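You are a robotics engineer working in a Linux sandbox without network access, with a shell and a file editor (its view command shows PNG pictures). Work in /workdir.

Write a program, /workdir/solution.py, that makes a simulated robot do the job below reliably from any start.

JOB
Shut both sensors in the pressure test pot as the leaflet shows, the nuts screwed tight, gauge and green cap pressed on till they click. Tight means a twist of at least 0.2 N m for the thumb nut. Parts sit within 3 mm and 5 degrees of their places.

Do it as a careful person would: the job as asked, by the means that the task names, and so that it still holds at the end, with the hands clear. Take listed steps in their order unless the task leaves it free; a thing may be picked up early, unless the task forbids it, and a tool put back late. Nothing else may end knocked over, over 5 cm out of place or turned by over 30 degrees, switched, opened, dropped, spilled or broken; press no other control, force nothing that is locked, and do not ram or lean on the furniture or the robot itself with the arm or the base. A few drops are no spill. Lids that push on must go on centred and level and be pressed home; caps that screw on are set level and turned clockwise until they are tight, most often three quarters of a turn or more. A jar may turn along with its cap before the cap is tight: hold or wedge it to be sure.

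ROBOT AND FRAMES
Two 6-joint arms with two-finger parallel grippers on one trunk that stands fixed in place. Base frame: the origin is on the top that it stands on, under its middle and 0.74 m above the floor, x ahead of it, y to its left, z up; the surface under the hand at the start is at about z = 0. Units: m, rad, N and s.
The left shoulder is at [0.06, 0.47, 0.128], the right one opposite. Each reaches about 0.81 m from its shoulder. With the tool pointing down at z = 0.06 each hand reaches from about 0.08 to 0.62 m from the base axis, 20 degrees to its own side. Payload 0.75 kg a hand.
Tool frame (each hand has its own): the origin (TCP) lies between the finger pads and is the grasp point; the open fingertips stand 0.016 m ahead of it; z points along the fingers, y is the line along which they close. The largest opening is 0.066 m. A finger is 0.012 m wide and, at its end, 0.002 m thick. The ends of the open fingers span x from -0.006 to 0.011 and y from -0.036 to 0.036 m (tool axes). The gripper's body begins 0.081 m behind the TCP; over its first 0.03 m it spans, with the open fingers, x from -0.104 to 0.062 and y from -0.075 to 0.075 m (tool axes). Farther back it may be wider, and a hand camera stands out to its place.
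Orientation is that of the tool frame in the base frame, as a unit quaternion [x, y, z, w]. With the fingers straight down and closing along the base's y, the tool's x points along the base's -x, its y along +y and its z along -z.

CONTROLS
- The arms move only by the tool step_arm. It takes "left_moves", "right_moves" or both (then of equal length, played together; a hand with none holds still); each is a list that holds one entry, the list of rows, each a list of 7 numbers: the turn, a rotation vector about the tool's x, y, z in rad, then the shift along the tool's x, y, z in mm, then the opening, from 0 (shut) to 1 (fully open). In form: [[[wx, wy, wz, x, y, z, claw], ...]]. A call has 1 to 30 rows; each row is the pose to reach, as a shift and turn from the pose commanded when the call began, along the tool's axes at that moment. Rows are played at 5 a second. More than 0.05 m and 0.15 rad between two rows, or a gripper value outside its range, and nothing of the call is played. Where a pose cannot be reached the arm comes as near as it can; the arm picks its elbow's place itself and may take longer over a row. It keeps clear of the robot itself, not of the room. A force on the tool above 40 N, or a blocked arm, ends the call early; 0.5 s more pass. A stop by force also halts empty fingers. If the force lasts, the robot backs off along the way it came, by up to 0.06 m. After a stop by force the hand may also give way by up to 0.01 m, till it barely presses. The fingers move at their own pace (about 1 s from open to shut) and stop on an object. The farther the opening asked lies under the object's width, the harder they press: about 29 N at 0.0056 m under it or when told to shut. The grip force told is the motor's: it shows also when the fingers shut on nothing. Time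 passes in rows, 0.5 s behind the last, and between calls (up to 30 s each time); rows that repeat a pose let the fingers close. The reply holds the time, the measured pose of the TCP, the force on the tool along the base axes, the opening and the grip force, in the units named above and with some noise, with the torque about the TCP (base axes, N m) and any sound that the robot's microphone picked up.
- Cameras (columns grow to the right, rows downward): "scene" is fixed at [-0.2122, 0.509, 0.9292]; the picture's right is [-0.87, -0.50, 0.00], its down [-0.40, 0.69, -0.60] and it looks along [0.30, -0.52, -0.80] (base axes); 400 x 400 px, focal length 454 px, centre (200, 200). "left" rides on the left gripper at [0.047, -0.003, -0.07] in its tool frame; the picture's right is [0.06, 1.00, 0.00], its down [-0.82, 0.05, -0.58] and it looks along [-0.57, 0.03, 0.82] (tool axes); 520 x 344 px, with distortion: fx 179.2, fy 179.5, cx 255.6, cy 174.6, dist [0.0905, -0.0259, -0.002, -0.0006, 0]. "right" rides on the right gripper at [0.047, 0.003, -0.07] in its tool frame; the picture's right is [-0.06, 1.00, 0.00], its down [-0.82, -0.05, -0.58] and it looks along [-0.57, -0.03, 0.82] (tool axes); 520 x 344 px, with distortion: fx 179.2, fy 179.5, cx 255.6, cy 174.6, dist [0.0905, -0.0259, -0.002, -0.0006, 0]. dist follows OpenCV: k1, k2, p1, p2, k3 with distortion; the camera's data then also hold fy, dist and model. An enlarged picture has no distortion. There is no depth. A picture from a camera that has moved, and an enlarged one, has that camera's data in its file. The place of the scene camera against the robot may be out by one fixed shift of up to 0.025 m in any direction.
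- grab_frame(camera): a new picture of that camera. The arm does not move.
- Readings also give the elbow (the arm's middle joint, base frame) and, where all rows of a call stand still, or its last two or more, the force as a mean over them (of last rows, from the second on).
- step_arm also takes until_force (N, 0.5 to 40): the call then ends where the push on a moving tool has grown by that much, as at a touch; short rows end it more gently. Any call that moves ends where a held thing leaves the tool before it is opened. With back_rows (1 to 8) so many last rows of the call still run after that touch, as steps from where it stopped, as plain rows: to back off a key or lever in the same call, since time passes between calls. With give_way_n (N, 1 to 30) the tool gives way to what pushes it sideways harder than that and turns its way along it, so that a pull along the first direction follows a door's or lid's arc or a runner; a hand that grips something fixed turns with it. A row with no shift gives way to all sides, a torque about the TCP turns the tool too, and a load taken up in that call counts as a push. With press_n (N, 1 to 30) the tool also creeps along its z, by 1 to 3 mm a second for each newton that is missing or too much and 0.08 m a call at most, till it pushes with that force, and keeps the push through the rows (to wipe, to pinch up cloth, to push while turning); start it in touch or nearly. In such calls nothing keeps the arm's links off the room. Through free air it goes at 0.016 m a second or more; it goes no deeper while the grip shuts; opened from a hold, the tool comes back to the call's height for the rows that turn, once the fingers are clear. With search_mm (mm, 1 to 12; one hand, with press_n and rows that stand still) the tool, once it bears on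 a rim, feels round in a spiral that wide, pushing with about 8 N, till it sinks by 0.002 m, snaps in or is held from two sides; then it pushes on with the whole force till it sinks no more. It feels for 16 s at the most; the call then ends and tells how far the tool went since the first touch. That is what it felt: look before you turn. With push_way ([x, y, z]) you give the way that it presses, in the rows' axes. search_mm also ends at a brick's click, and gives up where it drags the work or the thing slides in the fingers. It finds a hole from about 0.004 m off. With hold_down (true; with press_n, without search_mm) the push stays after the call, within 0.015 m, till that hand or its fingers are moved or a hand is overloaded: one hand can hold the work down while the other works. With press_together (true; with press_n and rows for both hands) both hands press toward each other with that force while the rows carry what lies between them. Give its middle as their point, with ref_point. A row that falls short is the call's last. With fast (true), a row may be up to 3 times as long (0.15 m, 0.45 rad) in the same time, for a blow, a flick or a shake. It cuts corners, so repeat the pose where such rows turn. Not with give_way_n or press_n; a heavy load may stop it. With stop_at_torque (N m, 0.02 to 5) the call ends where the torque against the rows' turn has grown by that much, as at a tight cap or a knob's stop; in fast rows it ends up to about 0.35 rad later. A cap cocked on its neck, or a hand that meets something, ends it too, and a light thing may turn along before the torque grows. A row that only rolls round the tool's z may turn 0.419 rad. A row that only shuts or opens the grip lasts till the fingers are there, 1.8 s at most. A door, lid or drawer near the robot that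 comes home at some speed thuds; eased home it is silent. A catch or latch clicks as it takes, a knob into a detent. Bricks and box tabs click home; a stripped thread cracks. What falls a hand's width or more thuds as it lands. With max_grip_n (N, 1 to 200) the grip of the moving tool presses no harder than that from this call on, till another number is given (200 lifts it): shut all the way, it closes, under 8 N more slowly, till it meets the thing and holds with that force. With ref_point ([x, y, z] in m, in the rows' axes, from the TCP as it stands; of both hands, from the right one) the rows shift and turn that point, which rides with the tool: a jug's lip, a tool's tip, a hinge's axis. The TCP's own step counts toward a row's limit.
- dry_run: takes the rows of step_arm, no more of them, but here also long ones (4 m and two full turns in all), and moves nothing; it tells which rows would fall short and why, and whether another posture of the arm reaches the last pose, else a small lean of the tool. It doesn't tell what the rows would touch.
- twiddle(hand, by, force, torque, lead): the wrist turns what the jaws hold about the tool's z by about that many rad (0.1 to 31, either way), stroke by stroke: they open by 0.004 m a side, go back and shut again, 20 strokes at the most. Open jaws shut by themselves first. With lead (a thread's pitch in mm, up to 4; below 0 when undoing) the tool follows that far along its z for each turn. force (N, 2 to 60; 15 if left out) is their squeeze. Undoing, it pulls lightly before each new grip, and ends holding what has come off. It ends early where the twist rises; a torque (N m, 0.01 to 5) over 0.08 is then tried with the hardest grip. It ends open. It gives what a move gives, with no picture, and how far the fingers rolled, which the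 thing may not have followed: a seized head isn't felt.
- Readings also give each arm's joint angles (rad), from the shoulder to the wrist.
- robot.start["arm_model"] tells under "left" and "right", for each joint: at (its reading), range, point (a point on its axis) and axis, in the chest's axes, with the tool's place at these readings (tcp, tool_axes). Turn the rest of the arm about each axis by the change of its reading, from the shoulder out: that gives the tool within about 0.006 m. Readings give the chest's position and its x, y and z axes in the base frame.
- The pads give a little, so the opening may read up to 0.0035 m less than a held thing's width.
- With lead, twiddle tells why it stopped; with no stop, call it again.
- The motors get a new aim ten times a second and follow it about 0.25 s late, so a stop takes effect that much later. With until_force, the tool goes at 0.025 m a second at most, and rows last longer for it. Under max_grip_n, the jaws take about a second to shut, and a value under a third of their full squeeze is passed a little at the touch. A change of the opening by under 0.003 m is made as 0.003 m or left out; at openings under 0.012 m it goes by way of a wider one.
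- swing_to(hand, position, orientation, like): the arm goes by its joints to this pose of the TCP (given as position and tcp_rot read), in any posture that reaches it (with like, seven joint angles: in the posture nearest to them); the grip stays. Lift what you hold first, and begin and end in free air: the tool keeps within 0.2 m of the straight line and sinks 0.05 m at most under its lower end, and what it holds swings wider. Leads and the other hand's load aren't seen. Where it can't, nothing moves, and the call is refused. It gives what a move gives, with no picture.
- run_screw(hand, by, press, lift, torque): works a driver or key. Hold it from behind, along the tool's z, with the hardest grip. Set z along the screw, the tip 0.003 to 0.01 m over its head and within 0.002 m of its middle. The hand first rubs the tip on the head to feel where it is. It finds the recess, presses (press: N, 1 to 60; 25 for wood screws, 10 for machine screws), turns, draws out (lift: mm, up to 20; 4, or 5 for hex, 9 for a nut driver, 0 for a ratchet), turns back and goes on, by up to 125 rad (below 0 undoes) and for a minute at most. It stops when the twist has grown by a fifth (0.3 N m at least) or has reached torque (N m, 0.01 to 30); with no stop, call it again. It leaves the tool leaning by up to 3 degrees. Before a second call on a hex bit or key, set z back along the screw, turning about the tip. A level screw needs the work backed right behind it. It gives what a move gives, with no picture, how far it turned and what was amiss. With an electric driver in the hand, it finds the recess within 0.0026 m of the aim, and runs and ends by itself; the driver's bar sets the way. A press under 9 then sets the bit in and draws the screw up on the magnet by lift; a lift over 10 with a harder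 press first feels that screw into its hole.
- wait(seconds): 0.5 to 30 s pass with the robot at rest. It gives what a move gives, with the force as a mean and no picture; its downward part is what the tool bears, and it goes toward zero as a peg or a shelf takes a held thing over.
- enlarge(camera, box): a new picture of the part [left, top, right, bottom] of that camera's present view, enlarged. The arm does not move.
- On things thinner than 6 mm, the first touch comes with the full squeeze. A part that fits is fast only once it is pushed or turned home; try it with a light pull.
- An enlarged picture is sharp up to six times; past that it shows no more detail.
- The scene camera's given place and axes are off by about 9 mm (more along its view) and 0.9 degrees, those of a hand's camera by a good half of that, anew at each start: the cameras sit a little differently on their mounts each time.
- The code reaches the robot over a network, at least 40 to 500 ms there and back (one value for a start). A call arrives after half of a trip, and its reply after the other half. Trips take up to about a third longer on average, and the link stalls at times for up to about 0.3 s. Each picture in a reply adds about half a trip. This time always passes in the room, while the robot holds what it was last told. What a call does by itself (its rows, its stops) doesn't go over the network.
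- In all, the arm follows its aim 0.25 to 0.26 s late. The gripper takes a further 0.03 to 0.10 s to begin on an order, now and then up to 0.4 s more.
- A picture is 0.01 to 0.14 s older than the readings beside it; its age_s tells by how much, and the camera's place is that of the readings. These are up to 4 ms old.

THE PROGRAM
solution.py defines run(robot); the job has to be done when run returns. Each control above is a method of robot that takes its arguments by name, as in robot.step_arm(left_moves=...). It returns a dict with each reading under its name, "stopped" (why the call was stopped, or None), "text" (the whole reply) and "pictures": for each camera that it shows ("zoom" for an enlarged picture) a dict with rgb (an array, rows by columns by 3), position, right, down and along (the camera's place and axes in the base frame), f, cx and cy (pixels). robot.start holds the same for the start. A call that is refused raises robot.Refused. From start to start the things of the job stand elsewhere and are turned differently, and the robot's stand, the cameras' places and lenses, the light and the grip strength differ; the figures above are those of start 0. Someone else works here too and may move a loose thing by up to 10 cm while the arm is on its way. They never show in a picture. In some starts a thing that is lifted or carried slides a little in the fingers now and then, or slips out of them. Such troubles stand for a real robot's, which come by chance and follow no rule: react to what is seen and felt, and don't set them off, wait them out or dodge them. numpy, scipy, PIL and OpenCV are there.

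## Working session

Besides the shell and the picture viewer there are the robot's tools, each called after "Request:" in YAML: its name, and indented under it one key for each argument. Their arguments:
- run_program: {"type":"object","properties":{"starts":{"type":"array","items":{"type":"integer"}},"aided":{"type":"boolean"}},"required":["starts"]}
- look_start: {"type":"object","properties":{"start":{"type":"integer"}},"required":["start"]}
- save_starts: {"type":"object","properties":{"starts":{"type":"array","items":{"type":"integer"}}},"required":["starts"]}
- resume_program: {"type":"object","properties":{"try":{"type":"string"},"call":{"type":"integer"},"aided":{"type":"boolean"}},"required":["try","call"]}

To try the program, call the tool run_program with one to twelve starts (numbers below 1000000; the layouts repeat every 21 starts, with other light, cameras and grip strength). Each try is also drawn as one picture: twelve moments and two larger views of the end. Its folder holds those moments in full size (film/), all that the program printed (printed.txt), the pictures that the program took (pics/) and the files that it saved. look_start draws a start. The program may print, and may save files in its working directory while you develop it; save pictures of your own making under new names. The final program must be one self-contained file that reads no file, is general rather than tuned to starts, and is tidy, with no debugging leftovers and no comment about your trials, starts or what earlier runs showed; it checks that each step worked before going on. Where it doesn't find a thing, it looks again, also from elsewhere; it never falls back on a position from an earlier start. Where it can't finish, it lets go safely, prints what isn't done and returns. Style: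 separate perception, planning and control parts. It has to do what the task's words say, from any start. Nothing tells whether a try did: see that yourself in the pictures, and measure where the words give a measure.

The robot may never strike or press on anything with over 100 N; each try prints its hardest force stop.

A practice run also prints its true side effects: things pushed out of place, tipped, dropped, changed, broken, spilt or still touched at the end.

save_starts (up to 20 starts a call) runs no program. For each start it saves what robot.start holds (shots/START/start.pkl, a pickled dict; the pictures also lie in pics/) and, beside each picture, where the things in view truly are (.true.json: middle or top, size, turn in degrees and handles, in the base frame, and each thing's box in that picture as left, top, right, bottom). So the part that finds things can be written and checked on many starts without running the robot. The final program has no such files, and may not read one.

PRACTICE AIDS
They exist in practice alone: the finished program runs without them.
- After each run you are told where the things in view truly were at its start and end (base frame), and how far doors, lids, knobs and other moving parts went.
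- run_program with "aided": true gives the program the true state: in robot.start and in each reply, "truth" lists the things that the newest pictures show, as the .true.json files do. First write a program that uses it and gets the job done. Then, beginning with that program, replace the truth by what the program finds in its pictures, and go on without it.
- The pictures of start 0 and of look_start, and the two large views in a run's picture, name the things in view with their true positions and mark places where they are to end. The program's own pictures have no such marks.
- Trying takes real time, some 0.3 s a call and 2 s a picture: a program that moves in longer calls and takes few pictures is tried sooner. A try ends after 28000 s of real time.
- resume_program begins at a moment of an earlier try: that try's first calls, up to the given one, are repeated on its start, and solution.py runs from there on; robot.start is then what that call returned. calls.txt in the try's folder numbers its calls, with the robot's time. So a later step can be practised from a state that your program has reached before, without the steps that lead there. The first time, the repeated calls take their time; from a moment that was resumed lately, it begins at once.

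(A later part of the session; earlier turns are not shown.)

```bash
cd /workdir; cat src/a_geometry.py src/b_parts.py
```

```text
import functools
import itertools

import cv2
import numpy as np
from scipy.spatial.transform import Rotation

# ======================================================================
# Geometry. Lengths are in mm, poses are 4 x 4 matrices.
# ======================================================================

DEG = np.pi / 180
UP = np.array([0.0, 0.0, 1.0])


def pose(position=(0, 0, 0), rotation=None):
    T = np.eye(4)
    T[:3, 3] = position
    if rotation is not None:
        T[:3, :3] = rotation
    return T


def shift(x=0.0, y=0.0, z=0.0):
    return pose((x, y, z))


def turn(x=0.0, y=0.0, z=0.0):
    """The pose that only turns, by this rotation vector."""
    return pose(rotation=cv2.Rodrigues(np.array([x, y, z], float))[0])


def inverse(T):
    return pose(-T[:3, :3].T @ T[:3, 3], T[:3, :3].T)


def apply(T, points):
    return np.asarray(points, float) @ T[:3, :3].T + T[:3, 3]


def step_pose(step):
    """The pose for a step [rotation vector, shift]."""
    return shift(*step[3:]) @ turn(*step[:3])


def step_of(T):
    return np.r_[Rotation.from_matrix(T[:3, :3]).as_rotvec(), T[:3, 3]]


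def adjoint(T):
    """Carries a small step from the frame T to the frame that T is given in."""
    R, p = T[:3, :3], T[:3, 3]
    return np.block([[R, np.zeros((3, 3))], [np.cross(p, R.T).T, R]])


def unit(v):
    v = np.asarray(v, float)
    return v / np.maximum(np.linalg.norm(v, axis=-1, keepdims=True), 1e-12)


def length(v):
    return float(np.linalg.norm(v))


def wrap(angle, period=2 * np.pi):
    return (angle + period / 2) % period - period / 2


def bearing(v):
    return float(np.arctan2(v[1], v[0]))


def compass(angle):
    return np.array([np.cos(angle), np.sin(angle), 0.0])


def tilt_of(T):
    return float(np.arccos(np.clip(T[2, 2], -1, 1)))


class Round:
    """An upright cylinder, cone or tube. `skin` and `top` name how its faces look."""

    def __init__(self, skin, radius, z0, z1, at=(0, 0), top_radius=None, bore=0.0, top=None):
        self.skin, self.top = skin, top or skin
        self.r0, self.r1 = radius, radius if top_radius is None else top_radius
        self.z0, self.z1, self.bore = z0, z1, bore
        self.at = np.array([at[0], at[1], 0.0])
        self.slope = (self.r1 - self.r0) / (z1 - z0)
        self.aside = bool(self.at.any())

    def hit(self, eye, rays):
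        """How far along each ray the solid is met, and whether on its top."""
        o = eye - self.at
        dx, dy, dz = rays.T
        cap_z, cap_r = (self.z1, self.r1) if o[2] > self.z1 else (self.z0, self.r0)
        t = (cap_z - o[2]) / dz
        rho = np.hypot(o[0] + t * dx, o[1] + t * dy)
        cap = np.where((t > 0) & (rho <= cap_r) & (rho >= self.bore), t, np.inf)
        best = cap
        walls = [(self.r0 + self.slope * (o[2] - self.z0), self.slope, -1)]
        if self.bore:
            walls.append((self.bore, 0.0, 1))
        for r, k, side in walls:
            a = dx * dx + dy * dy - (k * dz) ** 2
            b = o[0] * dx + o[1] * dy - k * r * dz
            disc = b * b - a * (o[0] ** 2 + o[1] ** 2 - r * r)
            t = (-b + side * np.sqrt(np.maximum(disc, 0))) / a
            z = o[2] + t * dz
            met = (disc > 0) & (t > 0) & (z >= self.z0) & (z <= self.z1)
            best = np.minimum(best, np.where(met, t, np.inf))
        return best, (best == cap) & (o[2] > self.z1)

    def edges(self, eye, spacing):
        """Points and tangents on the rims and on the outline seen from `eye`."""
        points, tangents = [], []
        rims = [(self.r0, self.z0), (self.r1, self.z1)] if self.z1 - self.z0 > 0.1 else [(self.r1, self.z1)]
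        if self.bore:
            rims += [(self.bore, z) for _, z in rims]
        for r, z in rims:
            a = np.linspace(0, 2 * np.pi, max(10, int(2 * np.pi * r / spacing)), endpoint=False)
            points.append(np.c_[r * np.cos(a), r * np.sin(a), np.full(len(a), z)])
            tangents.append(np.c_[-np.sin(a), np.cos(a), np.zeros(len(a))])
        o = eye - self.at
        cosine = (self.r0 + self.slope * (o[2] - self.z0)) / max(np.hypot(o[0], o[1]), 1e-9)
        count = int(round((self.z1 - self.z0) / spacing))
        if abs(cosine) < 1 and count:
            s = (np.arange(count)[:, None] + 0.5) / count
            for side in (-1, 1):
                out = compass(bearing(o) + side * np.arccos(cosine))
                foot, head = out * self.r0 + UP * self.z0, out * self.r1 + UP * self.z1
                points.append(foot + s * (head - foot))
                tangents.append(np.tile(unit(head - foot), (count, 1)))
        return np.vstack(points) + self.at, np.vstack(tangents)

    def distance(self, points):
        """How far the points are from the solid, about; below zero inside."""
        p = points - self.at
        rho = np.hypot(p[..., 0], p[..., 1])
        radial = rho - max(self.r0, self.r1)
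        if self.bore:
            radial = np.maximum(radial, self.bore - rho)
        axial = np.maximum(self.z0 - p[..., 2], p[..., 2] - self.z1)
        return np.hypot(np.maximum(radial, 0), np.maximum(axial, 0)) + np.minimum(np.maximum(radial, axial), 0)


class Prism:
    """The convex solid between two flat faces, whose corners are given in the same order."""

    aside = True

    def __init__(self, skin, first, second, top=None):
        self.skin, self.top = skin, top or skin
        self.corners = np.array([first, second], float)
        low, high = self.corners
        ends = [np.cross(face[1] - face[0], face[2] - face[1]) for face in (low, high)]
        normals = unit(np.vstack([np.cross(np.roll(low, -1, axis=0) - low, high - low), *ends]))
        anchors = np.vstack([low, low[0], high[0]])
        self.normals = normals * np.sign(((anchors - self.corners.mean(axis=(0, 1))) * normals).sum(axis=1))[:, None]
        self.offsets = (self.normals * anchors).sum(axis=1)

    def hit(self, eye, rays):
        along = rays @ self.normals.T
        t = (self.offsets - self.normals @ eye) / along
        entries = np.where(along < 0, t, -np.inf)
        near, far = entries.max(axis=1), np.where(along < 0, np.inf, t).min(axis=1)
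        return np.where((near < far) & (near > 0), near, np.inf), near == entries[:, -1]

    def edges(self, eye, spacing):
        low, high = self.corners
        starts = np.vstack([low, high, low])
        spans = np.vstack([np.roll(low, -1, axis=0), np.roll(high, -1, axis=0), high]) - starts
        counts = np.round(np.linalg.norm(spans, axis=1) / spacing).astype(int)
        which = np.repeat(np.arange(len(starts)), counts)
        share = np.concatenate([(np.arange(n) + 0.5) / max(n, 1) for n in counts])
        return starts[which] + share[:, None] * spans[which], unit(spans)[which]

    def distance(self, points):
        beyond = points @ self.normals.T - self.offsets
        if len(self.normals) > 6:
            return beyond.max(axis=-1)
        return np.linalg.norm(np.maximum(beyond, 0), axis=-1) + np.minimum(beyond.max(axis=-1), 0)


def block(skin, x, y, z, top=None, top_x=None, top_y=None):
    """A box along the axes, which may taper to `top_x` and `top_y`."""
    faces = [[(xs[i], ys[j], height) for i, j in ((0, 0), (1, 0), (1, 1), (0, 1))]
             for xs, ys, height in ((x, y, z[0]), (top_x or x, top_y or y, z[1]))]
    return Prism(skin, *faces, top)


def slab(skin, width, thickness, height, rounding, inset=0.0):
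    """An upright plate with rounded corners."""
    radius = rounding - inset
    profile = [(np.sign(np.cos(corner)) * (width / 2 - rounding) + radius * np.cos(corner + more),
                np.sign(np.sin(corner)) * (height / 2 - rounding) + radius * np.sin(corner + more) + height / 2)
               for corner in np.radians([45, 135, 225, 315]) for more in np.radians([-45, -22.5, 0, 22.5, 45])]
    return Prism(skin, *[[(x, y, z) for x, z in profile] for y in (-thickness / 2, thickness / 2)])


class Shape:
    """A rigid body made of solids. Its true outline may lie off theirs by its `roughness`."""

    def __init__(self, *solids, roughness=0.08):
        self.solids, self.roughness = solids, roughness
        self.points = np.vstack([solid.edges(np.array([1e4, 0, 0]), 8.0)[0] for solid in solids])
        self.low, self.high = self.points.min(axis=0), self.points.max(axis=0)
        self.middle = (self.low + self.high) / 2
        self.radius = np.linalg.norm(self.points - self.middle, axis=1).max() + 1

    def distance(self, points):
        return np.min([solid.distance(points) for solid in self.solids], axis=0)


def gap_between(A, a, B, b, limit):
    """The distance between two placed shapes, or `limit` if it is more."""
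    T = inverse(B) @ A
    if length(apply(T, a.middle) - b.middle) > a.radius + b.radius + limit:
        return limit
    for T, first, second in ((T, a, b), (inverse(T), b, a)):
        points = apply(T, first.points)
        points = points[np.all((points > second.low - abs(limit)) & (points < second.high + abs(limit)), axis=1)]
        if len(points):
            limit = min(limit, second.distance(points).min())
    return limit


@functools.lru_cache(None)
def bar(radius, span):
    return Shape(Round('robot', radius, 0, span))


def link(start, end, radius):
    """Pose and shape of a round bar between two points."""
    span = np.subtract(end, start)
    side = unit(np.cross(span, (0.36, 0.48, 0.8)))
    return pose(start, np.c_[side, np.cross(unit(span), side), unit(span)]), bar(radius, round(length(span)))


class Chain:
    """The kinematics of one arm."""

    JOINTS = [0, 1, 3, 4, 5, 6]

    def __init__(self, model, chest):
        self.home = np.array(model['at'])[self.JOINTS]
        self.limits = np.array(model['range'])[self.JOINTS]
        self.pivots = apply(chest, np.array(model['point'])[self.JOINTS] * 1000)
        self.axes = unit(np.array(model['axis'])[self.JOINTS]) @ chest[:3, :3].T
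        axes = Rotation.from_matrix(np.array(model['tool_axes']).T).as_matrix()
        self.tool = chest @ pose(np.array(model['tcp']) * 1000, axes)
        self.shoulder, self.elbow, self.wrist = self.pivots[[1, 2, 4]]
        self.handed = np.sign(self.axes[5] @ self.tool[:3, 2])

    def rolled(self, q, roll):
        """The posture with the wrist turned this far about the tool's z from its middle."""
        return np.r_[q[:5], self.handed * roll]

    def forward(self, q):
        """The tool's pose, its Jacobian in the tool's frame, and the joints' places."""
        R, p = np.eye(3), np.zeros(3)
        axes, pivots = np.zeros((6, 3)), np.zeros((6, 3))
        for i in range(6):
            axes[i], pivots[i] = R @ self.axes[i], R @ self.pivots[i] + p
            R = R @ cv2.Rodrigues(self.axes[i] * (q[i] - self.home[i]))[0]
            p = pivots[i] - R @ self.pivots[i]
        T = pose(p, R) @ self.tool
        R = T[:3, :3]
        return T, np.vstack([(axes @ R).T, (np.cross(axes, T[:3, 3] - pivots) @ R).T]), pivots

    def refine(self, T, q):
        """The joint angles near q that put the tool at T, or None."""
        q = np.array(q, float)
        for _ in range(12):
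            reached, J, _ = self.forward(q)
            miss = step_of(inverse(reached) @ T)
            if length(miss[:3]) < 1e-5 and length(miss[3:]) < 3e-3:
                return q
            change = np.linalg.lstsq(J, miss, rcond=None)[0]
            q += change * min(1.0, 0.6 / np.abs(change).max())
        return None

    def solve(self, T):
        """The joint angles, elbow up, that put the tool at T, or None."""
        upper, fore = length(self.elbow - self.shoulder), length(self.wrist - self.elbow)

        def posture(wrist):
            out = wrist - self.shoulder
            span = length(out)
            lift = np.arccos(np.clip((upper ** 2 + span ** 2 - fore ** 2) / (2 * upper * span), -1, 1))
            bend = np.arccos(np.clip((upper ** 2 + fore ** 2 - span ** 2) / (2 * upper * fore), -1, 1))
            return np.array([bearing(out), -np.arcsin(out[2] / span) - lift, -bend])

        wrist = apply(T @ inverse(self.tool), self.wrist)
        if length(wrist - self.shoulder) > upper + fore - 2:
            return None
        change = posture(wrist) - posture(self.wrist)
        q = self.home.copy()
        q[:3] += wrap(change[0]) * np.sign(self.axes[0, 2]), change[1], change[2]
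        for joint in (4, 5):
            reached, J, _ = self.forward(q)
            axis, which = reached[:3, :3] @ J[:3, joint], 2 if joint == 4 else 0
            now, wanted = (v - axis * (v @ axis) for v in (reached[:3, which], T[:3, which]))
            q[joint] += np.arctan2(np.cross(now, wanted) @ axis, now @ wanted)
        q = self.refine(T, q)
        return None if q is None else wrap(q)

    def margin(self, q):
        """How far the nearest joint is from its limit."""
        return float(np.minimum(q - self.limits[:, 0], self.limits[:, 1] - q).min())


# ======================================================================
# The parts and the robot: their sizes and looks.
# ======================================================================

HANDS = ('left', 'right')
OPEN = 66.0
FINGERTIP = np.array([3.5, 0.0, 14.56])

# How a face stands out: by its lightness, its red against green and its blue against green (all as
# logarithms), and how much a step in lightness of either sign counts as well.
SKINS = {
    'ground': (0, 0, 0, 0), 'robot': (-1, 0, 0, 0), 'black': (-1, 0, 0, 0), 'hole': (-1, 0, 0, 0),
    'white': (1, 0, 0, 0), 'red': (0, 1, 0, 0), 'green': (0, -1, -0.5, 0), 'blue': (0, -0.7, 0.7, 0),
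    'yellow': (0, 0, -1, 0), 'yellow top': (1, 0, -1, 0), 'brass': (0, 0.3, -1, 0), 'wood': (0, 1, -0.5, 0),
    'steel': (0, 0, 1.5, 0.6), 'steel top': (0, 0, 1.5, 0.6), 'glass': (0, -3, 1, 0.2),
    'paper': (0, 0, 1.5, 0.2),
}
SKIN_NUMBER = {skin: number for number, skin in enumerate(SKINS)}
SKIN_WEIGHTS = np.array(list(SKINS.values()), float)

RODS = [62 * compass(angle * DEG) for angle in (90, 210, 330)]
ROD_TOP = 130.0
INLET = np.array([0.0, -91.1, 0.0])
INLET_TOP = 35.2
SLOT = 10.05
LID_TOP = 13.2

SHAPES = {
    'base': Shape(
        Round('steel', 74, 1, 13.3), Round('steel', 74, 13.3, 14, top_radius=73.3, top='steel top'),
        Round('steel', 44.5, 14, 24), Round('steel', 44.5, 24, 26, top_radius=42.5, top='steel top'),
        block('steel', (-13.5, 13.5), (-103.7, -70), (0, 14.1), top='steel top'),
        Round('brass', 6.5, 14.1, 24.1, INLET), Round('brass', 3.7, 24.1, INLET_TOP - 0.7, INLET),
        Round('brass', 3.7, INLET_TOP - 0.7, INLET_TOP, INLET, top_radius=3),
        *[Round('steel', 3, 14, ROD_TOP - 3, rod) for rod in RODS],
        *[Round('steel', 2.5, ROD_TOP - 3, ROD_TOP, rod, top_radius=2) for rod in RODS]),
    'lower seal': Shape(Round('black', 52.5, 0, 6, bore=45.5)),
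    'upper seal': Shape(Round('red', 54, 5.7, 8, bore=45.4), Round('red', 54, 0, 5.7, bore=50.5)),
    'cradle': Shape(
        block('yellow', (-37, 37), (-21, 21), (0, 5)),
        *[block('yellow', (-37, 37), y, (5, 20), top='yellow top') for y in ((-21, -16.5), (-3.6, 3.6), (16.5, 21))],
        *[block('yellow', x, (-21, 21), (5, 20), top='yellow top') for x in ((-37, -34.6), (34.6, 37))]),
    'sensor': Shape(slab('black', 68, 9.9, 30.5, 9), slab('black', 68, 11.7, 30.5, 9, 0.9),
                    Round('steel', 5.5, 30.5, 34.5), Round('steel', 4.35, 34.5, 55.5), Round('steel', 3.6, 55.5, 68)),
    'barrel': Shape(Round('glass', 50, 0, 90, bore=45.3)),
    'lid': Shape(
        Round('blue', 44.5, 0, 6), Round('blue', 72, 6, 12.2), Round('blue', 72, 12.2, 13.2, top_radius=71),
        Round('brass', 10.9, 13.2, 34.7), Round('brass', 10.9, 34.7, 35, top_radius=10.6),
        Round('hole', 4.3, 35, 35.02), *[Round('hole', 3.55, 13.2, 13.22, rod) for rod in RODS]),
    'nut': Shape(Round('brass', 7.5, 0, 5), Round('brass', 12.3, 5, 14), Round('brass', 12.3, 14, 15, top_radius=11.5),
                 roughness=0.2),
    'gauge': Shape(Round('brass', 4, 0, 12), Round('brass', 7.6, 12, 20),
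                   Round('black', 24.9, 20.5, 42.3), Round('black', 24.9, 42.3, 43, top_radius=24.2),
                   Round('white', 22.85, 43, 43.02)),
    'cap': Shape(Round('green', 6.7, 0, 13), Round('green', 6.7, 13, 14, top_radius=5.9), roughness=0.14),
    'holder': Shape(block('wood', (-75, 75), (-34, 34), (0, 16))),
    'leaflet': Shape(block('paper', (-210, 210), (-97, 97), (0, 265), top_y=(34, 42))),
}

MAST = [(np.eye(4), Shape(Round('robot', 52, 0, 62), Round('robot', 35, 62, 106))),
        link((-3, 0, 100), (-195, 0, 710), 23)]
ARM_FOOT = Shape(Round('robot', 122, 29, 91))
SEAL_REST = Shape(Round('wood', 64, -9, -2))


def across(side, opening, inner, outer):
    return tuple(sorted((side * (opening / 2 + inner), side * (opening / 2 + outer))))


def finger(side, opening, spare=0.0):
    """One finger in the tool's frame; `spare` makes it that much stouter."""
    return block('robot', (-23.3 - spare, 20 + spare), across(side, opening, 6 - spare, 28.8 + spare),
                 (-45, 14.56 + spare), top_x=(-1.46 - spare, 8.54 + spare),
                 top_y=across(side, opening, -0.1 - spare, 1.56 + spare))


@functools.lru_cache(None)
def gripper(opening):
    """The fingers, and the rest of the hand with its cameras, for an opening in whole mm."""
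    return Shape(finger(1, opening, 0.4), finger(-1, opening, 0.4)), Shape(
        *[block('robot', (-25, 27), across(side, opening, 4, 30), (-73, -40)) for side in (1, -1)],
        *[block('robot', rail, (-75, 75), (-82, -73)) for rail in ((-19, -9), (9, 19))],
        block('robot', (-19, 19), (-76, 76), (-93, -81)),
        block('robot', (-25, 25), (-76, 76), (-102, -92)),
        block('robot', (-41, -19), (-13, 13), (-135, -84.5)),
        block('robot', (-110, -45), (-26, 26), (-145, -99)),
        block('robot', (19, 45), (-7, 7), (-97, -83)),
        block('robot', (44, 62), (-11.5, 11.5), (-97, -72.5)),
        Round('robot', 42, -225, -102))


def kind_of(name):
    return name.rstrip(' 123')


def other_than(hand):
    return HANDS[1 - HANDS.index(hand)]
```

```bash
cd /workdir; cat src/c_perception.py
```

```text
# ======================================================================
# Perception: one joint estimate of the parts' poses and of the arms' and
# cameras' own errors, corrected by fitting outlines to pictures.
# ======================================================================

def spread(rotation, position):
    """Six standard deviations from degrees and mm, each given as one number or three."""
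    return np.r_[np.ones(3) * rotation * DEG, np.ones(3) * position]


def read_pose(reading, hand):
    return pose(np.array(reading[hand + '_position']) * 1000,
                Rotation.from_quat(reading[hand + '_tcp_rot']).as_matrix())


def picture_pose(picture):
    axes = np.c_[picture['right'], picture['down'], picture['along']]
    return pose(np.array(picture['position']) * 1000, Rotation.from_matrix(axes).as_matrix())


class Belief:
    """A Kalman filter over a tree of frames: hands, cameras and parts."""

    JOINT_DOUBT = np.r_[np.full(6, 3.0 * DEG), np.array([0.0, 0.5, 0.5, 0.3, 0.5, 0.0]) * DEG + 1e-6]
    SLACK = spread(0.1, 0.4)
    MOUNT_DOUBT = {'scene': spread(1.0, 15), 'left': spread(0.7, 6), 'right': spread(0.7, 6)}

    def __init__(self, start):
        self.mean, self.slots, self.parents, self.cov = {}, {}, {}, np.zeros((0, 0))
        self.chains, self.joints, self.mounts, self.openings = {}, {}, {}, {}
        self.parts, self.clutter, self.cache = {}, [], {}
        chest = pose(np.array(start['chest position']) * 1000,
                     Rotation.from_matrix(np.array(start['chest axes']).T).as_matrix())
        for hand in HANDS:
            self.chains[hand] = Chain(start['arm_model'][hand], chest)
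            self.enter(hand + ' joints', np.zeros(12), self.JOINT_DOUBT)
            self.enter(hand, np.eye(4), self.SLACK)
            self.joints[hand] = self.chains[hand].home
        self.sense(start)
        for camera, doubt in self.MOUNT_DOUBT.items():
            mount = picture_pose(start['pictures'][camera])
            if camera in HANDS:
                mount = inverse(self.chains[camera].forward(self.joints[camera])[0]) @ mount
            self.mounts[camera] = mount
            self.enter(camera + ' camera', mount, doubt, camera if camera in HANDS else None)

    def enter(self, name, mean, doubt, parent=None):
        """Sets a frame anew, independent of all else."""
        if name not in self.slots:
            self.slots[name] = slice(len(self.cov), len(self.cov) + len(doubt))
            self.cov = np.pad(self.cov, (0, len(doubt)))
        slot = self.slots[name]
        self.cov[slot, :] = self.cov[:, slot] = 0
        self.cov[slot, slot] = np.diag(doubt ** 2)
        self.mean[name], self.parents[name] = mean, parent

    def put(self, name, T, doubt, parent=None):
        self.enter(name, T, doubt, parent)
        self.parts[name] = SHAPES[kind_of(name)]

    def loosen(self, name, doubt):
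        slot = self.slots[name]
        self.cov[slot, slot] += np.diag(doubt ** 2)

    def attach(self, name, parent):
        """From now on the part moves with another frame; it stays where it is."""
        self.mean[name], rows = self.relative(parent, name)
        self.parents[name] = parent
        slot = self.slots[name]
        self.cov[slot, :] = rows @ self.cov
        self.cov[:, slot] = self.cov @ rows.T

    def sense(self, reading):
        """Takes in the arms' readings."""
        for hand in HANDS:
            q = np.array(reading[hand + '_joint angles'])[Chain.JOINTS]
            T, J, _ = self.chains[hand].forward(q)
            weights = np.r_[np.full(3, 1 / 6e-4), np.full(3, 1 / 0.04)]
            miss = step_of(inverse(T) @ read_pose(reading, hand))
            rows = np.vstack([J * weights[:, None], np.eye(6) / 4e-4])
            self.move_joints(hand, q + np.linalg.lstsq(rows, np.r_[miss * weights, np.zeros(6)], rcond=None)[0])
            self.openings[hand] = reading[hand + '_gripper_width'] * 1000

    def move_joints(self, hand, q):
        """What the arm's error had beyond its model fades as the arm moves on."""
        kept = np.exp(-length(q - self.joints[hand]) / 0.5)
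        slot = self.slots[hand]
        self.joints[hand] = q
        self.mean[hand] = step_pose(kept * step_of(self.mean[hand]))
        self.cov[slot, :] *= kept
        self.cov[:, slot] *= kept
        self.cov[slot, slot] += np.diag((1 - kept ** 2) * self.SLACK ** 2)

    def arm(self, hand, q):
        """The tool's true pose at the readings q, its Jacobian by the arm's errors, and the joints' places."""
        errors = self.mean[hand + ' joints']
        key = q.tobytes() + errors.tobytes()
        if self.cache.get(hand, (None,))[0] != key:
            T, J, _ = self.chains[hand].forward(q)
            levers = -T[2, :3] @ J[3:] / 400
            T, J, pivots = self.chains[hand].forward(q + errors[:6] + errors[6:] * levers)
            self.cache[hand] = key, (T, np.c_[J, J * levers], pivots)
        return self.cache[hand][1]

    def joints_for(self, hand, T, near=None):
        """The readings at which the tool is truly at T, or None."""
        chain = self.chains[hand]
        q = chain.solve(T) if near is None else near
        for _ in range(3):
            if q is not None:
                q = chain.refine(chain.forward(q)[0] @ inverse(self.tool_at(hand, q)) @ T, q)
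        return q

    def tool_at(self, hand, q):
        return self.arm(hand, q)[0] @ self.mean[hand]

    def where(self, name):
        if name in HANDS:
            return self.tool_at(name, self.joints[name])
        return np.eye(4) if name is None else self.where(self.parents[name]) @ self.mean[name]

    def jacobian(self, name):
        """How the frame steps, in its own axes, with each entry of the state."""
        J = np.zeros((6, len(self.cov)))
        if name is not None:
            if name in HANDS:
                J[:, self.slots[name + ' joints']] = self.arm(name, self.joints[name])[1]
            else:
                J = self.jacobian(self.parents[name])
            J = adjoint(inverse(self.mean[name])) @ J
            J[:, self.slots[name]] += np.eye(6)
        return J

    def between(self, base, name):
        return inverse(self.where(base)) @ self.where(name)

    def relative(self, base, name):
        T = self.between(base, name)
        return T, self.jacobian(name) - adjoint(inverse(T)) @ self.jacobian(base)

    def doubt(self, base, name):
        """The standard deviations of one frame against another."""
        J = self.relative(base, name)[1]
        return np.sqrt(np.diag(J @ self.cov @ J.T))

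    def corrected(self, mean, change):
        self.mean = {name: value + change[self.slots[name]] if value.ndim == 1
                     else value @ step_pose(change[self.slots[name]]) for name, value in mean.items()}

    def learn(self, J, miss, doubt):
        """Takes in that J times the state's error is `miss`, give or take `doubt`."""
        gain = self.cov @ J.T @ np.linalg.inv(J @ self.cov @ J.T + np.diag(doubt ** 2))
        self.corrected(self.mean, gain @ miss)
        self.cov -= gain @ J @ self.cov
        self.cov = (self.cov + self.cov.T) / 2

    def tie(self, camera, name, doubt):
        """Takes in that the part is within `doubt` of the line of sight on which it is believed to be."""
        T, J = self.relative(camera, name)
        across = np.linalg.svd((T[:3, :3].T @ T[:3, 3])[None])[2][1:]
        self.learn(across @ J[3:], np.zeros(2), np.full(2, doubt))

    def limbs(self, hand, q):
        """Poses and shapes of an arm, without its gripper."""
        pivots = self.arm(hand, q)[2]
        shoulder, elbow, wrist = pivots[[1, 2, 4]]
        return [link(shoulder * (1, 1, 0), shoulder + 35 * UP, 62), link(shoulder, elbow, 48), link(elbow, wrist, 36)]

    def arm_bodies(self, hand, q=None):
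        q = self.joints[hand] if q is None else q
        return [(self.tool_at(hand, q), shape) for shape in gripper(round(self.openings[hand]))] + self.limbs(hand, q)

    def carried_by(self, frame):
        return [name for name in self.parts if self.parents[name] == frame]

    def blockers(self):
        """Poses and shapes of all that may hide a part from a camera."""
        bodies = [(self.where(name), shape) for name, shape in self.parts.items()] + MAST
        return bodies + [body for hand in HANDS for body in self.arm_bodies(hand)]


class View:
    """An undistorted picture, made ready for finding edges."""

    def __init__(self, belief, camera, picture):
        self.camera, self.frame = camera, camera + ' camera'
        self.f, self.centre = picture['f'], np.array([picture['cx'], picture['cy']]) - 0.5
        self.size = np.array(picture['rgb'].shape[1::-1])
        self.colour = cv2.GaussianBlur(picture['rgb'].astype(np.float32), (0, 0), 0.7)
        logs = np.log(self.colour + 12)
        self.tone = np.dstack([logs.mean(axis=2), logs[..., 0] - logs[..., 1], logs[..., 2] - logs[..., 1]])
        if camera in HANDS:
            tool = picture_pose(picture) @ inverse(belief.mounts[camera])
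            q = belief.chains[camera].refine(tool, belief.joints[camera])
            belief.move_joints(camera, belief.joints[camera] if q is None else q)
        self.joints, self.openings = dict(belief.joints), dict(belief.openings)

    def flatten_shadows(self):
        """Leaves no edges within what is dark."""
        level = cv2.threshold((self.tone[..., 0] * 40).astype(np.uint8), 0, 1, cv2.THRESH_OTSU)[0] / 40
        self.tone[..., 0] = np.maximum(self.tone[..., 0], level - 0.1)

    def pixels(self, points):
        return points[..., :2] / np.maximum(points[..., 2:], 1e-3) * self.f + self.centre

    def rays(self, pixels):
        return np.c_[(pixels - self.centre) / self.f, np.ones(len(pixels))]

    def holds(self, pixels, border=3):
        return np.all((pixels > border) & (pixels < self.size - 1 - border), axis=-1)


def sample(image, pixels):
    pixels = pixels.astype(np.float32)
    return cv2.remap(image, pixels[..., 0], pixels[..., 1], cv2.INTER_LINEAR, borderMode=cv2.BORDER_REPLICATE)


def cast(bodies, camera, rays):
    """For each ray of the camera: the depth, the skin and the solid that it meets first."""
    depth, skin, met = np.full(len(rays), np.inf), np.zeros(len(rays), int), np.zeros(len(rays), np.int64)
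    directions = unit(rays)
    for T, shape in bodies:
        A = inverse(T) @ camera
        eye, middle = A[:3, 3], A[:3, :3].T @ (shape.middle - A[:3, 3])
        ahead = np.maximum(directions @ middle, 0)
        near = np.nonzero(middle @ middle - ahead ** 2 < shape.radius ** 2)[0]
        if not len(near):
            continue
        local = rays[near] @ A[:3, :3].T
        for solid in shape.solids:
            with np.errstate(divide='ignore', invalid='ignore'):
                t, on_top = solid.hit(eye, local)
            first = t < depth[near]
            which = near[first]
            depth[which], met[which] = t[first], id(solid)
            skin[which] = np.where(on_top[first], SKIN_NUMBER[solid.top], SKIN_NUMBER[solid.skin])
    return depth, skin, met


class Outline:
    """The points of a shape at which the view should show an edge, and the contrast due there."""

    SPACING = 6.0

    def __init__(self, view, camera, T, shape, bodies):
        self.view = view
        A = inverse(camera) @ T
        eye = inverse(A)[:3, 3]
        spacing = self.SPACING * max(length(eye - shape.middle), 60) / view.f
        edges = [solid.edges(eye, min(spacing, shape.radius / 6)) for solid in shape.solids]
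        owners = np.concatenate([np.full(len(e[0]), id(solid), np.int64) for e, solid in zip(edges, shape.solids)])
        self.points, self.tangents = (np.vstack(column) for column in zip(*edges))
        self.marks = np.concatenate([np.full(len(e[0]), solid.aside) for e, solid in zip(edges, shape.solids)])
        self.weights = np.zeros((len(self.points), 4))
        self.project(A)
        owners = owners[self.keep((self.local[:, 2] > 15) & view.holds(self.pixels))]
        count = len(owners)
        sides = np.vstack([self.pixels - 0.25 * self.normals, self.pixels + 0.25 * self.normals])
        depth, skin, met = (column.reshape(2, count) for column in cast(bodies, camera, view.rays(sides)))
        before, after = SKIN_WEIGHTS[skin]
        self.weights = np.c_[after[:, :3] - before[:, :3], np.maximum(before[:, 3], after[:, 3])]
        own = met == owners
        self.outward = own[0] * 1.0 - own[1]
        stepped = (skin[0] != skin[1]) | ((np.minimum(depth, 1e6).max(axis=0) > self.local[:, 2] + 8)
                                          & (self.weights[:, 3] > 0.5))
        kept = own.any(axis=0) & stepped & (depth.min(axis=0) > self.local[:, 2] - 3.2) & self.weights.any(axis=1)
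        self.outward = self.outward[self.keep(kept)]

    def __len__(self):
        return len(self.points)

    def keep(self, which):
        for name in ('points', 'tangents', 'marks', 'weights', 'local', 'pixels', 'normals'):
            setattr(self, name, getattr(self, name)[which])
        return which

    def project(self, A):
        """Sees the points with the shape at A in the camera's frame."""
        self.A, self.local = A, apply(A, self.points)
        self.pixels = self.view.pixels(self.local)
        along = unit(self.view.pixels(apply(A, self.points + 0.01 * self.tangents)) - self.pixels)
        self.normals = np.c_[-along[:, 1], along[:, 0]]

    def slopes(self, directions):
        """How far the pixels move along these directions with a step of the shape."""
        z = self.local[:, 2:]
        g = np.c_[directions, -(directions * self.local[:, :2]).sum(axis=1, keepdims=True) / z] * self.view.f / z
        g = g @ self.A[:3, :3]
        return np.c_[np.cross(self.points, g), g]

    def contrast(self, steps):
        return np.einsum('ntc,nc->nt', steps, self.weights[:, :3]) + np.abs(steps[..., 0]) * self.weights[:, 3:]

    def best_shift(self, cov, flows):
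        """The likeliest mean shift in the picture that the covariance allows; each point flows its own way."""
        reach = 3.5 * np.sqrt(np.diag(cov)) + 1
        pitch = max(1.0, reach.max() / 20)
        shifts = np.stack(np.meshgrid(*[np.arange(-r, r + pitch, pitch) for r in reach]), axis=-1).reshape(-1, 2)
        tone = cv2.GaussianBlur(self.view.tone, (0, 0), 0.7 * pitch)
        pixels, across = self.pixels[:, None] + shifts @ flows.transpose(0, 2, 1), 1.2 * pitch * self.normals[:, None]
        votes = np.clip(self.contrast(sample(tone, pixels + across) - sample(tone, pixels - across)), -0.1, 0.3)
        unlikely = np.einsum('ni,ij,nj->n', shifts, np.linalg.inv(cov + np.eye(2)), shifts)
        return shifts[np.argmax(votes.mean(axis=0) - 0.002 * unlikely)]

    def offsets(self, reach):
        """How far along its normal each point has its edge, and that edge's contrast if it has one."""
        t = np.arange(-np.ceil(reach) - 1.5, np.ceil(reach) + 1.6, 0.5)
        line = self.pixels[:, None] + t[:, None] * self.normals[:, None]
        along = (self.normals[:, ::-1] * (1, -1))[:, None]
        tone, colour = (sum(sample(image, line + k * along) for k in (-1, 0, 1)) / 3
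                        for image in (self.view.tone, self.view.colour))
        t, rows = t[2:-2], np.arange(len(self))
        contrast = self.contrast(tone[:, 4:] - tone[:, :-4])
        slope = np.linalg.norm(colour[:, 3:-1] - colour[:, 1:-3], axis=2)
        rough = np.argmax(contrast * np.exp(-0.5 * (t / reach) ** 2), axis=1)
        peak = np.clip(np.argmax(slope * (np.abs(np.arange(len(t)) - rough[:, None]) <= 2), axis=1), 1, len(t) - 2)
        a, b, c = (slope[rows, peak + k] for k in (-1, 0, 1))
        offsets = t[peak] + 0.25 * np.clip((a - c) / np.minimum(a - 2 * b + c, -1e-6), -2, 2)
        return offsets, contrast[rows, rough] * ((contrast[rows, rough] > 0.06) & (b > 1.5) & (b >= a) & (b >= c))


class Fit:
    """Fits a shape to a view, searching as far as it may be off unless it is known to be `near`.

    The belief changes only with accept()."""

    FLOOR = np.diag(spread(0.08, 0.08) ** 2)

    def __init__(self, belief, view, name, shape=None, near=False, start=np.zeros(6)):
        self.belief, self.view, self.name, self.near = belief, view, name, near
        self.shape = shape or belief.parts[name]
        self.count, self.share, self.marks, self.marked, self.surprise, self.strength = 0, 0.0, 0, 0.0, 0.0, 0.0
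        self.mean = belief.mean
        J = belief.relative(view.frame, name)[1]
        self.prior = J @ belief.cov @ J.T + np.diag(spread(1e-3, 1e-3) ** 2)
        self.gain = belief.cov @ J.T @ np.linalg.inv(self.prior)
        self.take(start)
        self.run()
        belief.mean = self.mean

    def or_better(self):
        """The strongest of this fit and of those that begin at the corners of its doubt."""
        sizes, axes = np.linalg.eigh(self.prior[3:, 3:])
        corners = {tuple(np.where(sizes > 1, signs, 0)) for signs in itertools.product((-1.2, 1.2), repeat=3)}
        gain = self.prior[:, 3:] @ axes / np.sqrt(sizes)
        starts = [gain @ corner for corner in sorted(corners)]
        if self.marks and self.prior[2, 2] > (2 * DEG) ** 2:
            starts += [side * self.prior[2] / np.sqrt(self.prior[2, 2]) for side in (-1.2, 1.2)]
        fits = [Fit(self.belief, self.view, self.name, self.shape, start=start) for start in starts]
        return max([self] + fits, key=lambda fit: fit.strength * (fit.count >= 12) - 0.001 * fit.surprise)

    def trace(self):
        belief = self.belief
        T = belief.where(self.name)
        bodies = belief.blockers() if self.name in belief.parts else [(T, self.shape)]
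        return Outline(self.view, belief.where(self.view.frame), T, self.shape, bodies)

    def take(self, step):
        self.step = step
        self.belief.corrected(self.mean, self.gain @ step)
        return self.belief.between(self.view.frame, self.name)

    def run(self):
        outline = self.trace()
        if len(outline) < 8:
            return
        flows = np.stack([outline.slopes(np.tile(axis, (len(outline), 1))) for axis in np.eye(2)], axis=1)
        flow = flows.mean(axis=0)
        cov, rest = flow @ self.prior @ flow.T, self.prior
        if np.trace(cov) > 1.5 and not self.near:
            gain = self.prior @ flow.T @ np.linalg.inv(cov + np.eye(2) * max(0.5, np.trace(cov) / 400))
            self.take(self.step + gain @ outline.best_shift(cov, flows @ gain))
            rest = self.prior - gain @ flow @ self.prior
            outline = self.trace()
        if len(outline) < 8:
            return
        G = outline.slopes(outline.normals)
        reach = np.clip(2.5 * np.sqrt(np.einsum('ni,ij,nj->n', G, rest, G).mean()), 3, 4 if self.near else 16)
        least = max(2.0, 2.5 * self.swell(outline))
        while reach > least:
            outline.project(self.take(self.improve(outline, reach)))
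            reach *= 0.65
        outline = self.trace()
        self.count = len(outline)
        if self.count < 8:
            return
        for _ in range(2):
            outline.project(self.take(self.improve(outline, least)))
        self.outline = outline
        self.share, self.marks = float(np.mean(self.agreeing)), outline.marks.sum()
        self.marked = (self.agreeing & outline.marks).sum() / max(self.marks, 12)
        self.surprise = float(self.softened()[0] @ np.linalg.solve(self.prior, self.softened()[0]))

    def swell(self, outline):
        """By how many pixels edges may look larger or smaller than life."""
        return np.hypot(0.15, self.shape.roughness * self.view.f / outline.local[:, 2].mean())

    def improve(self, outline, reach):
        """One robust least-squares step. The seventh unknown is how much larger than life edges look."""
        offsets, contrast = outline.offsets(reach)
        found = contrast > 0
        G = np.c_[outline.slopes(outline.normals), outline.outward]
        target = offsets + G[:, :6] @ self.step
        swell = self.swell(outline)
        prior = np.pad(np.linalg.inv(self.prior), (0, 1))
        x, scale = np.r_[self.step, 0.0], reach / 2.5
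        for _ in range(6):
            weights = found / (1 + ((target - G @ x) / scale) ** 2) ** 2 / (0.75 * scale) ** 2
            H, b = G.T @ (G * weights[:, None]), G.T @ (weights * target)
            H[6, 6] += 1 / swell ** 2
            x = np.linalg.solve(H + prior, b)
        self.information = H[:6, :6] - np.outer(H[:6, 6], H[6, :6]) / H[6, 6]
        self.pull = b[:6] - H[:6, 6] * b[6] / H[6, 6]
        self.agreeing = found & (np.abs(target - G @ x) < max(0.8, 3 * swell))
        self.strength = float(np.mean(np.minimum(contrast, 0.4) * self.agreeing))
        return x[:6]

    def softened(self):
        """The step and its covariance, allowing for a model that is not quite exact."""
        soften = np.linalg.inv(np.eye(6) + self.information @ self.FLOOR)
        cov = np.linalg.inv(np.linalg.inv(self.prior) + soften @ self.information)
        return cov @ soften @ self.pull, cov

    def accept(self):
        step, cov = self.softened()
        self.take(step)
        belief = self.belief
        belief.cov -= self.gain @ (self.prior - cov) @ self.gain.T
        belief.cov = (belief.cov + belief.cov.T) / 2


class Eyes:
    """Takes pictures and keeps the belief true to them."""

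    SHARES = {'base': 0.4, 'gauge': 0.35, 'holder': 0.4, 'sensor': 0.4, 'leaflet': 0.4, 'nut': 0.45, 'cap': 0.4}

    def __init__(self, robot, belief):
        self.robot, self.belief = robot, belief
        self.lenses = robot.start['pictures']
        self.denied = set()

    def box(self, camera, points):
        """The part of the camera's picture that shows these points."""
        lens = self.lenses[camera]
        size = np.array(lens['rgb'].shape[1::-1], float)
        local = apply(inverse(self.belief.where(camera + ' camera')), points)
        xy = local[:, :2] / np.maximum(local[:, 2:], 10)
        k1, k2 = lens.get('dist', (0, 0))[:2]
        r2 = np.minimum((xy ** 2).sum(axis=1, keepdims=True), 2.0)
        pixels = np.clip(xy * (1 + k1 * r2 + k2 * r2 ** 2) * lens['f'] + (lens['cx'], lens['cy']), 0, size)
        low, high = pixels.min(axis=0), pixels.max(axis=0)
        half = size / 2 * np.clip(((high - low + 16) / size).max(), 1 / 5, 1)
        middle = np.clip((low + high) / 2, half, size - half)
        return np.round(np.r_[middle - half, middle + half]).astype(int).tolist()

    def view(self, camera, points=None):
        """A picture of these points, or of all that the camera sees."""
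        box = [0, 0, *self.lenses[camera]['rgb'].shape[1::-1]] if points is None else self.box(camera, points)
        return View(self.belief, camera, self.robot.enlarge(camera=camera, box=box)['pictures']['zoom'])

    def good(self, fit):
        """Whether enough of the outline is there, and enough of the marks that tell how the part is turned."""
        return (fit.count >= 12 and fit.share >= self.SHARES.get(kind_of(fit.name), 0.55) and fit.surprise < 30
                and (fit.marks < 40 or fit.marked > 0.28))

    def judge(self, fit):
        """Whether a fit shows its part; if so, that is learnt from."""
        good = self.good(fit)
        if good:
            fit.accept()
            self.denied.discard(fit.name)
        elif fit.count >= 25 and fit.share < 0.15:
            self.denied.add(fit.name)
        return good

    def confirm(self, view, name, near=False):
        return self.judge(Fit(self.belief, view, name, near=near))

    def follow(self, view, name, doubt):
        """As confirm, but the part may have moved by `doubt`, if the view shows enough of it to tell."""
        fit = Fit(self.belief, view, name)
        if self.judge(fit):
            return True
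        if name == 'base' and fit.count < 80:
            return False
        cov = self.belief.cov.copy()
        self.belief.loosen(name, doubt)
        fit = Fit(self.belief, view, name)
        if self.judge(fit.or_better() if fit.count >= 12 else fit):
            return True
        self.belief.cov = cov
        return False

    def look(self, camera, *names):
        """Takes a picture of these parts and tells which parts it shows."""
        belief = self.belief
        view = self.view(camera, np.vstack([apply(belief.where(name), belief.parts[name].points) for name in names]))
        seen = set()
        for name in sorted(belief.parts, key=lambda name: name not in names):
            if name not in names:
                found = name != 'leaflet' and self.confirm(view, name)
            else:
                found = self.follow(view, name, spread(5, 4) if belief.parents[name] else spread((0, 0, 6), (6, 6, 0)))
            if found:
                seen.add(name)
        return seen

    def measure_fingers(self, hand):
        """Learns how the camera sits on the hand from where it sees the fingers."""
        opening = self.belief.openings[hand]
        shape = Shape(finger(1, opening), finger(-1, opening))
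        view = self.view(hand, apply(self.belief.where(hand), shape.points[shape.points[:, 2] > -20]))
        view.flatten_shadows()
        for _ in range(2):
            fit = Fit(self.belief, view, hand, shape).or_better()
            if fit.share > 0.5:
                fit.accept()
```

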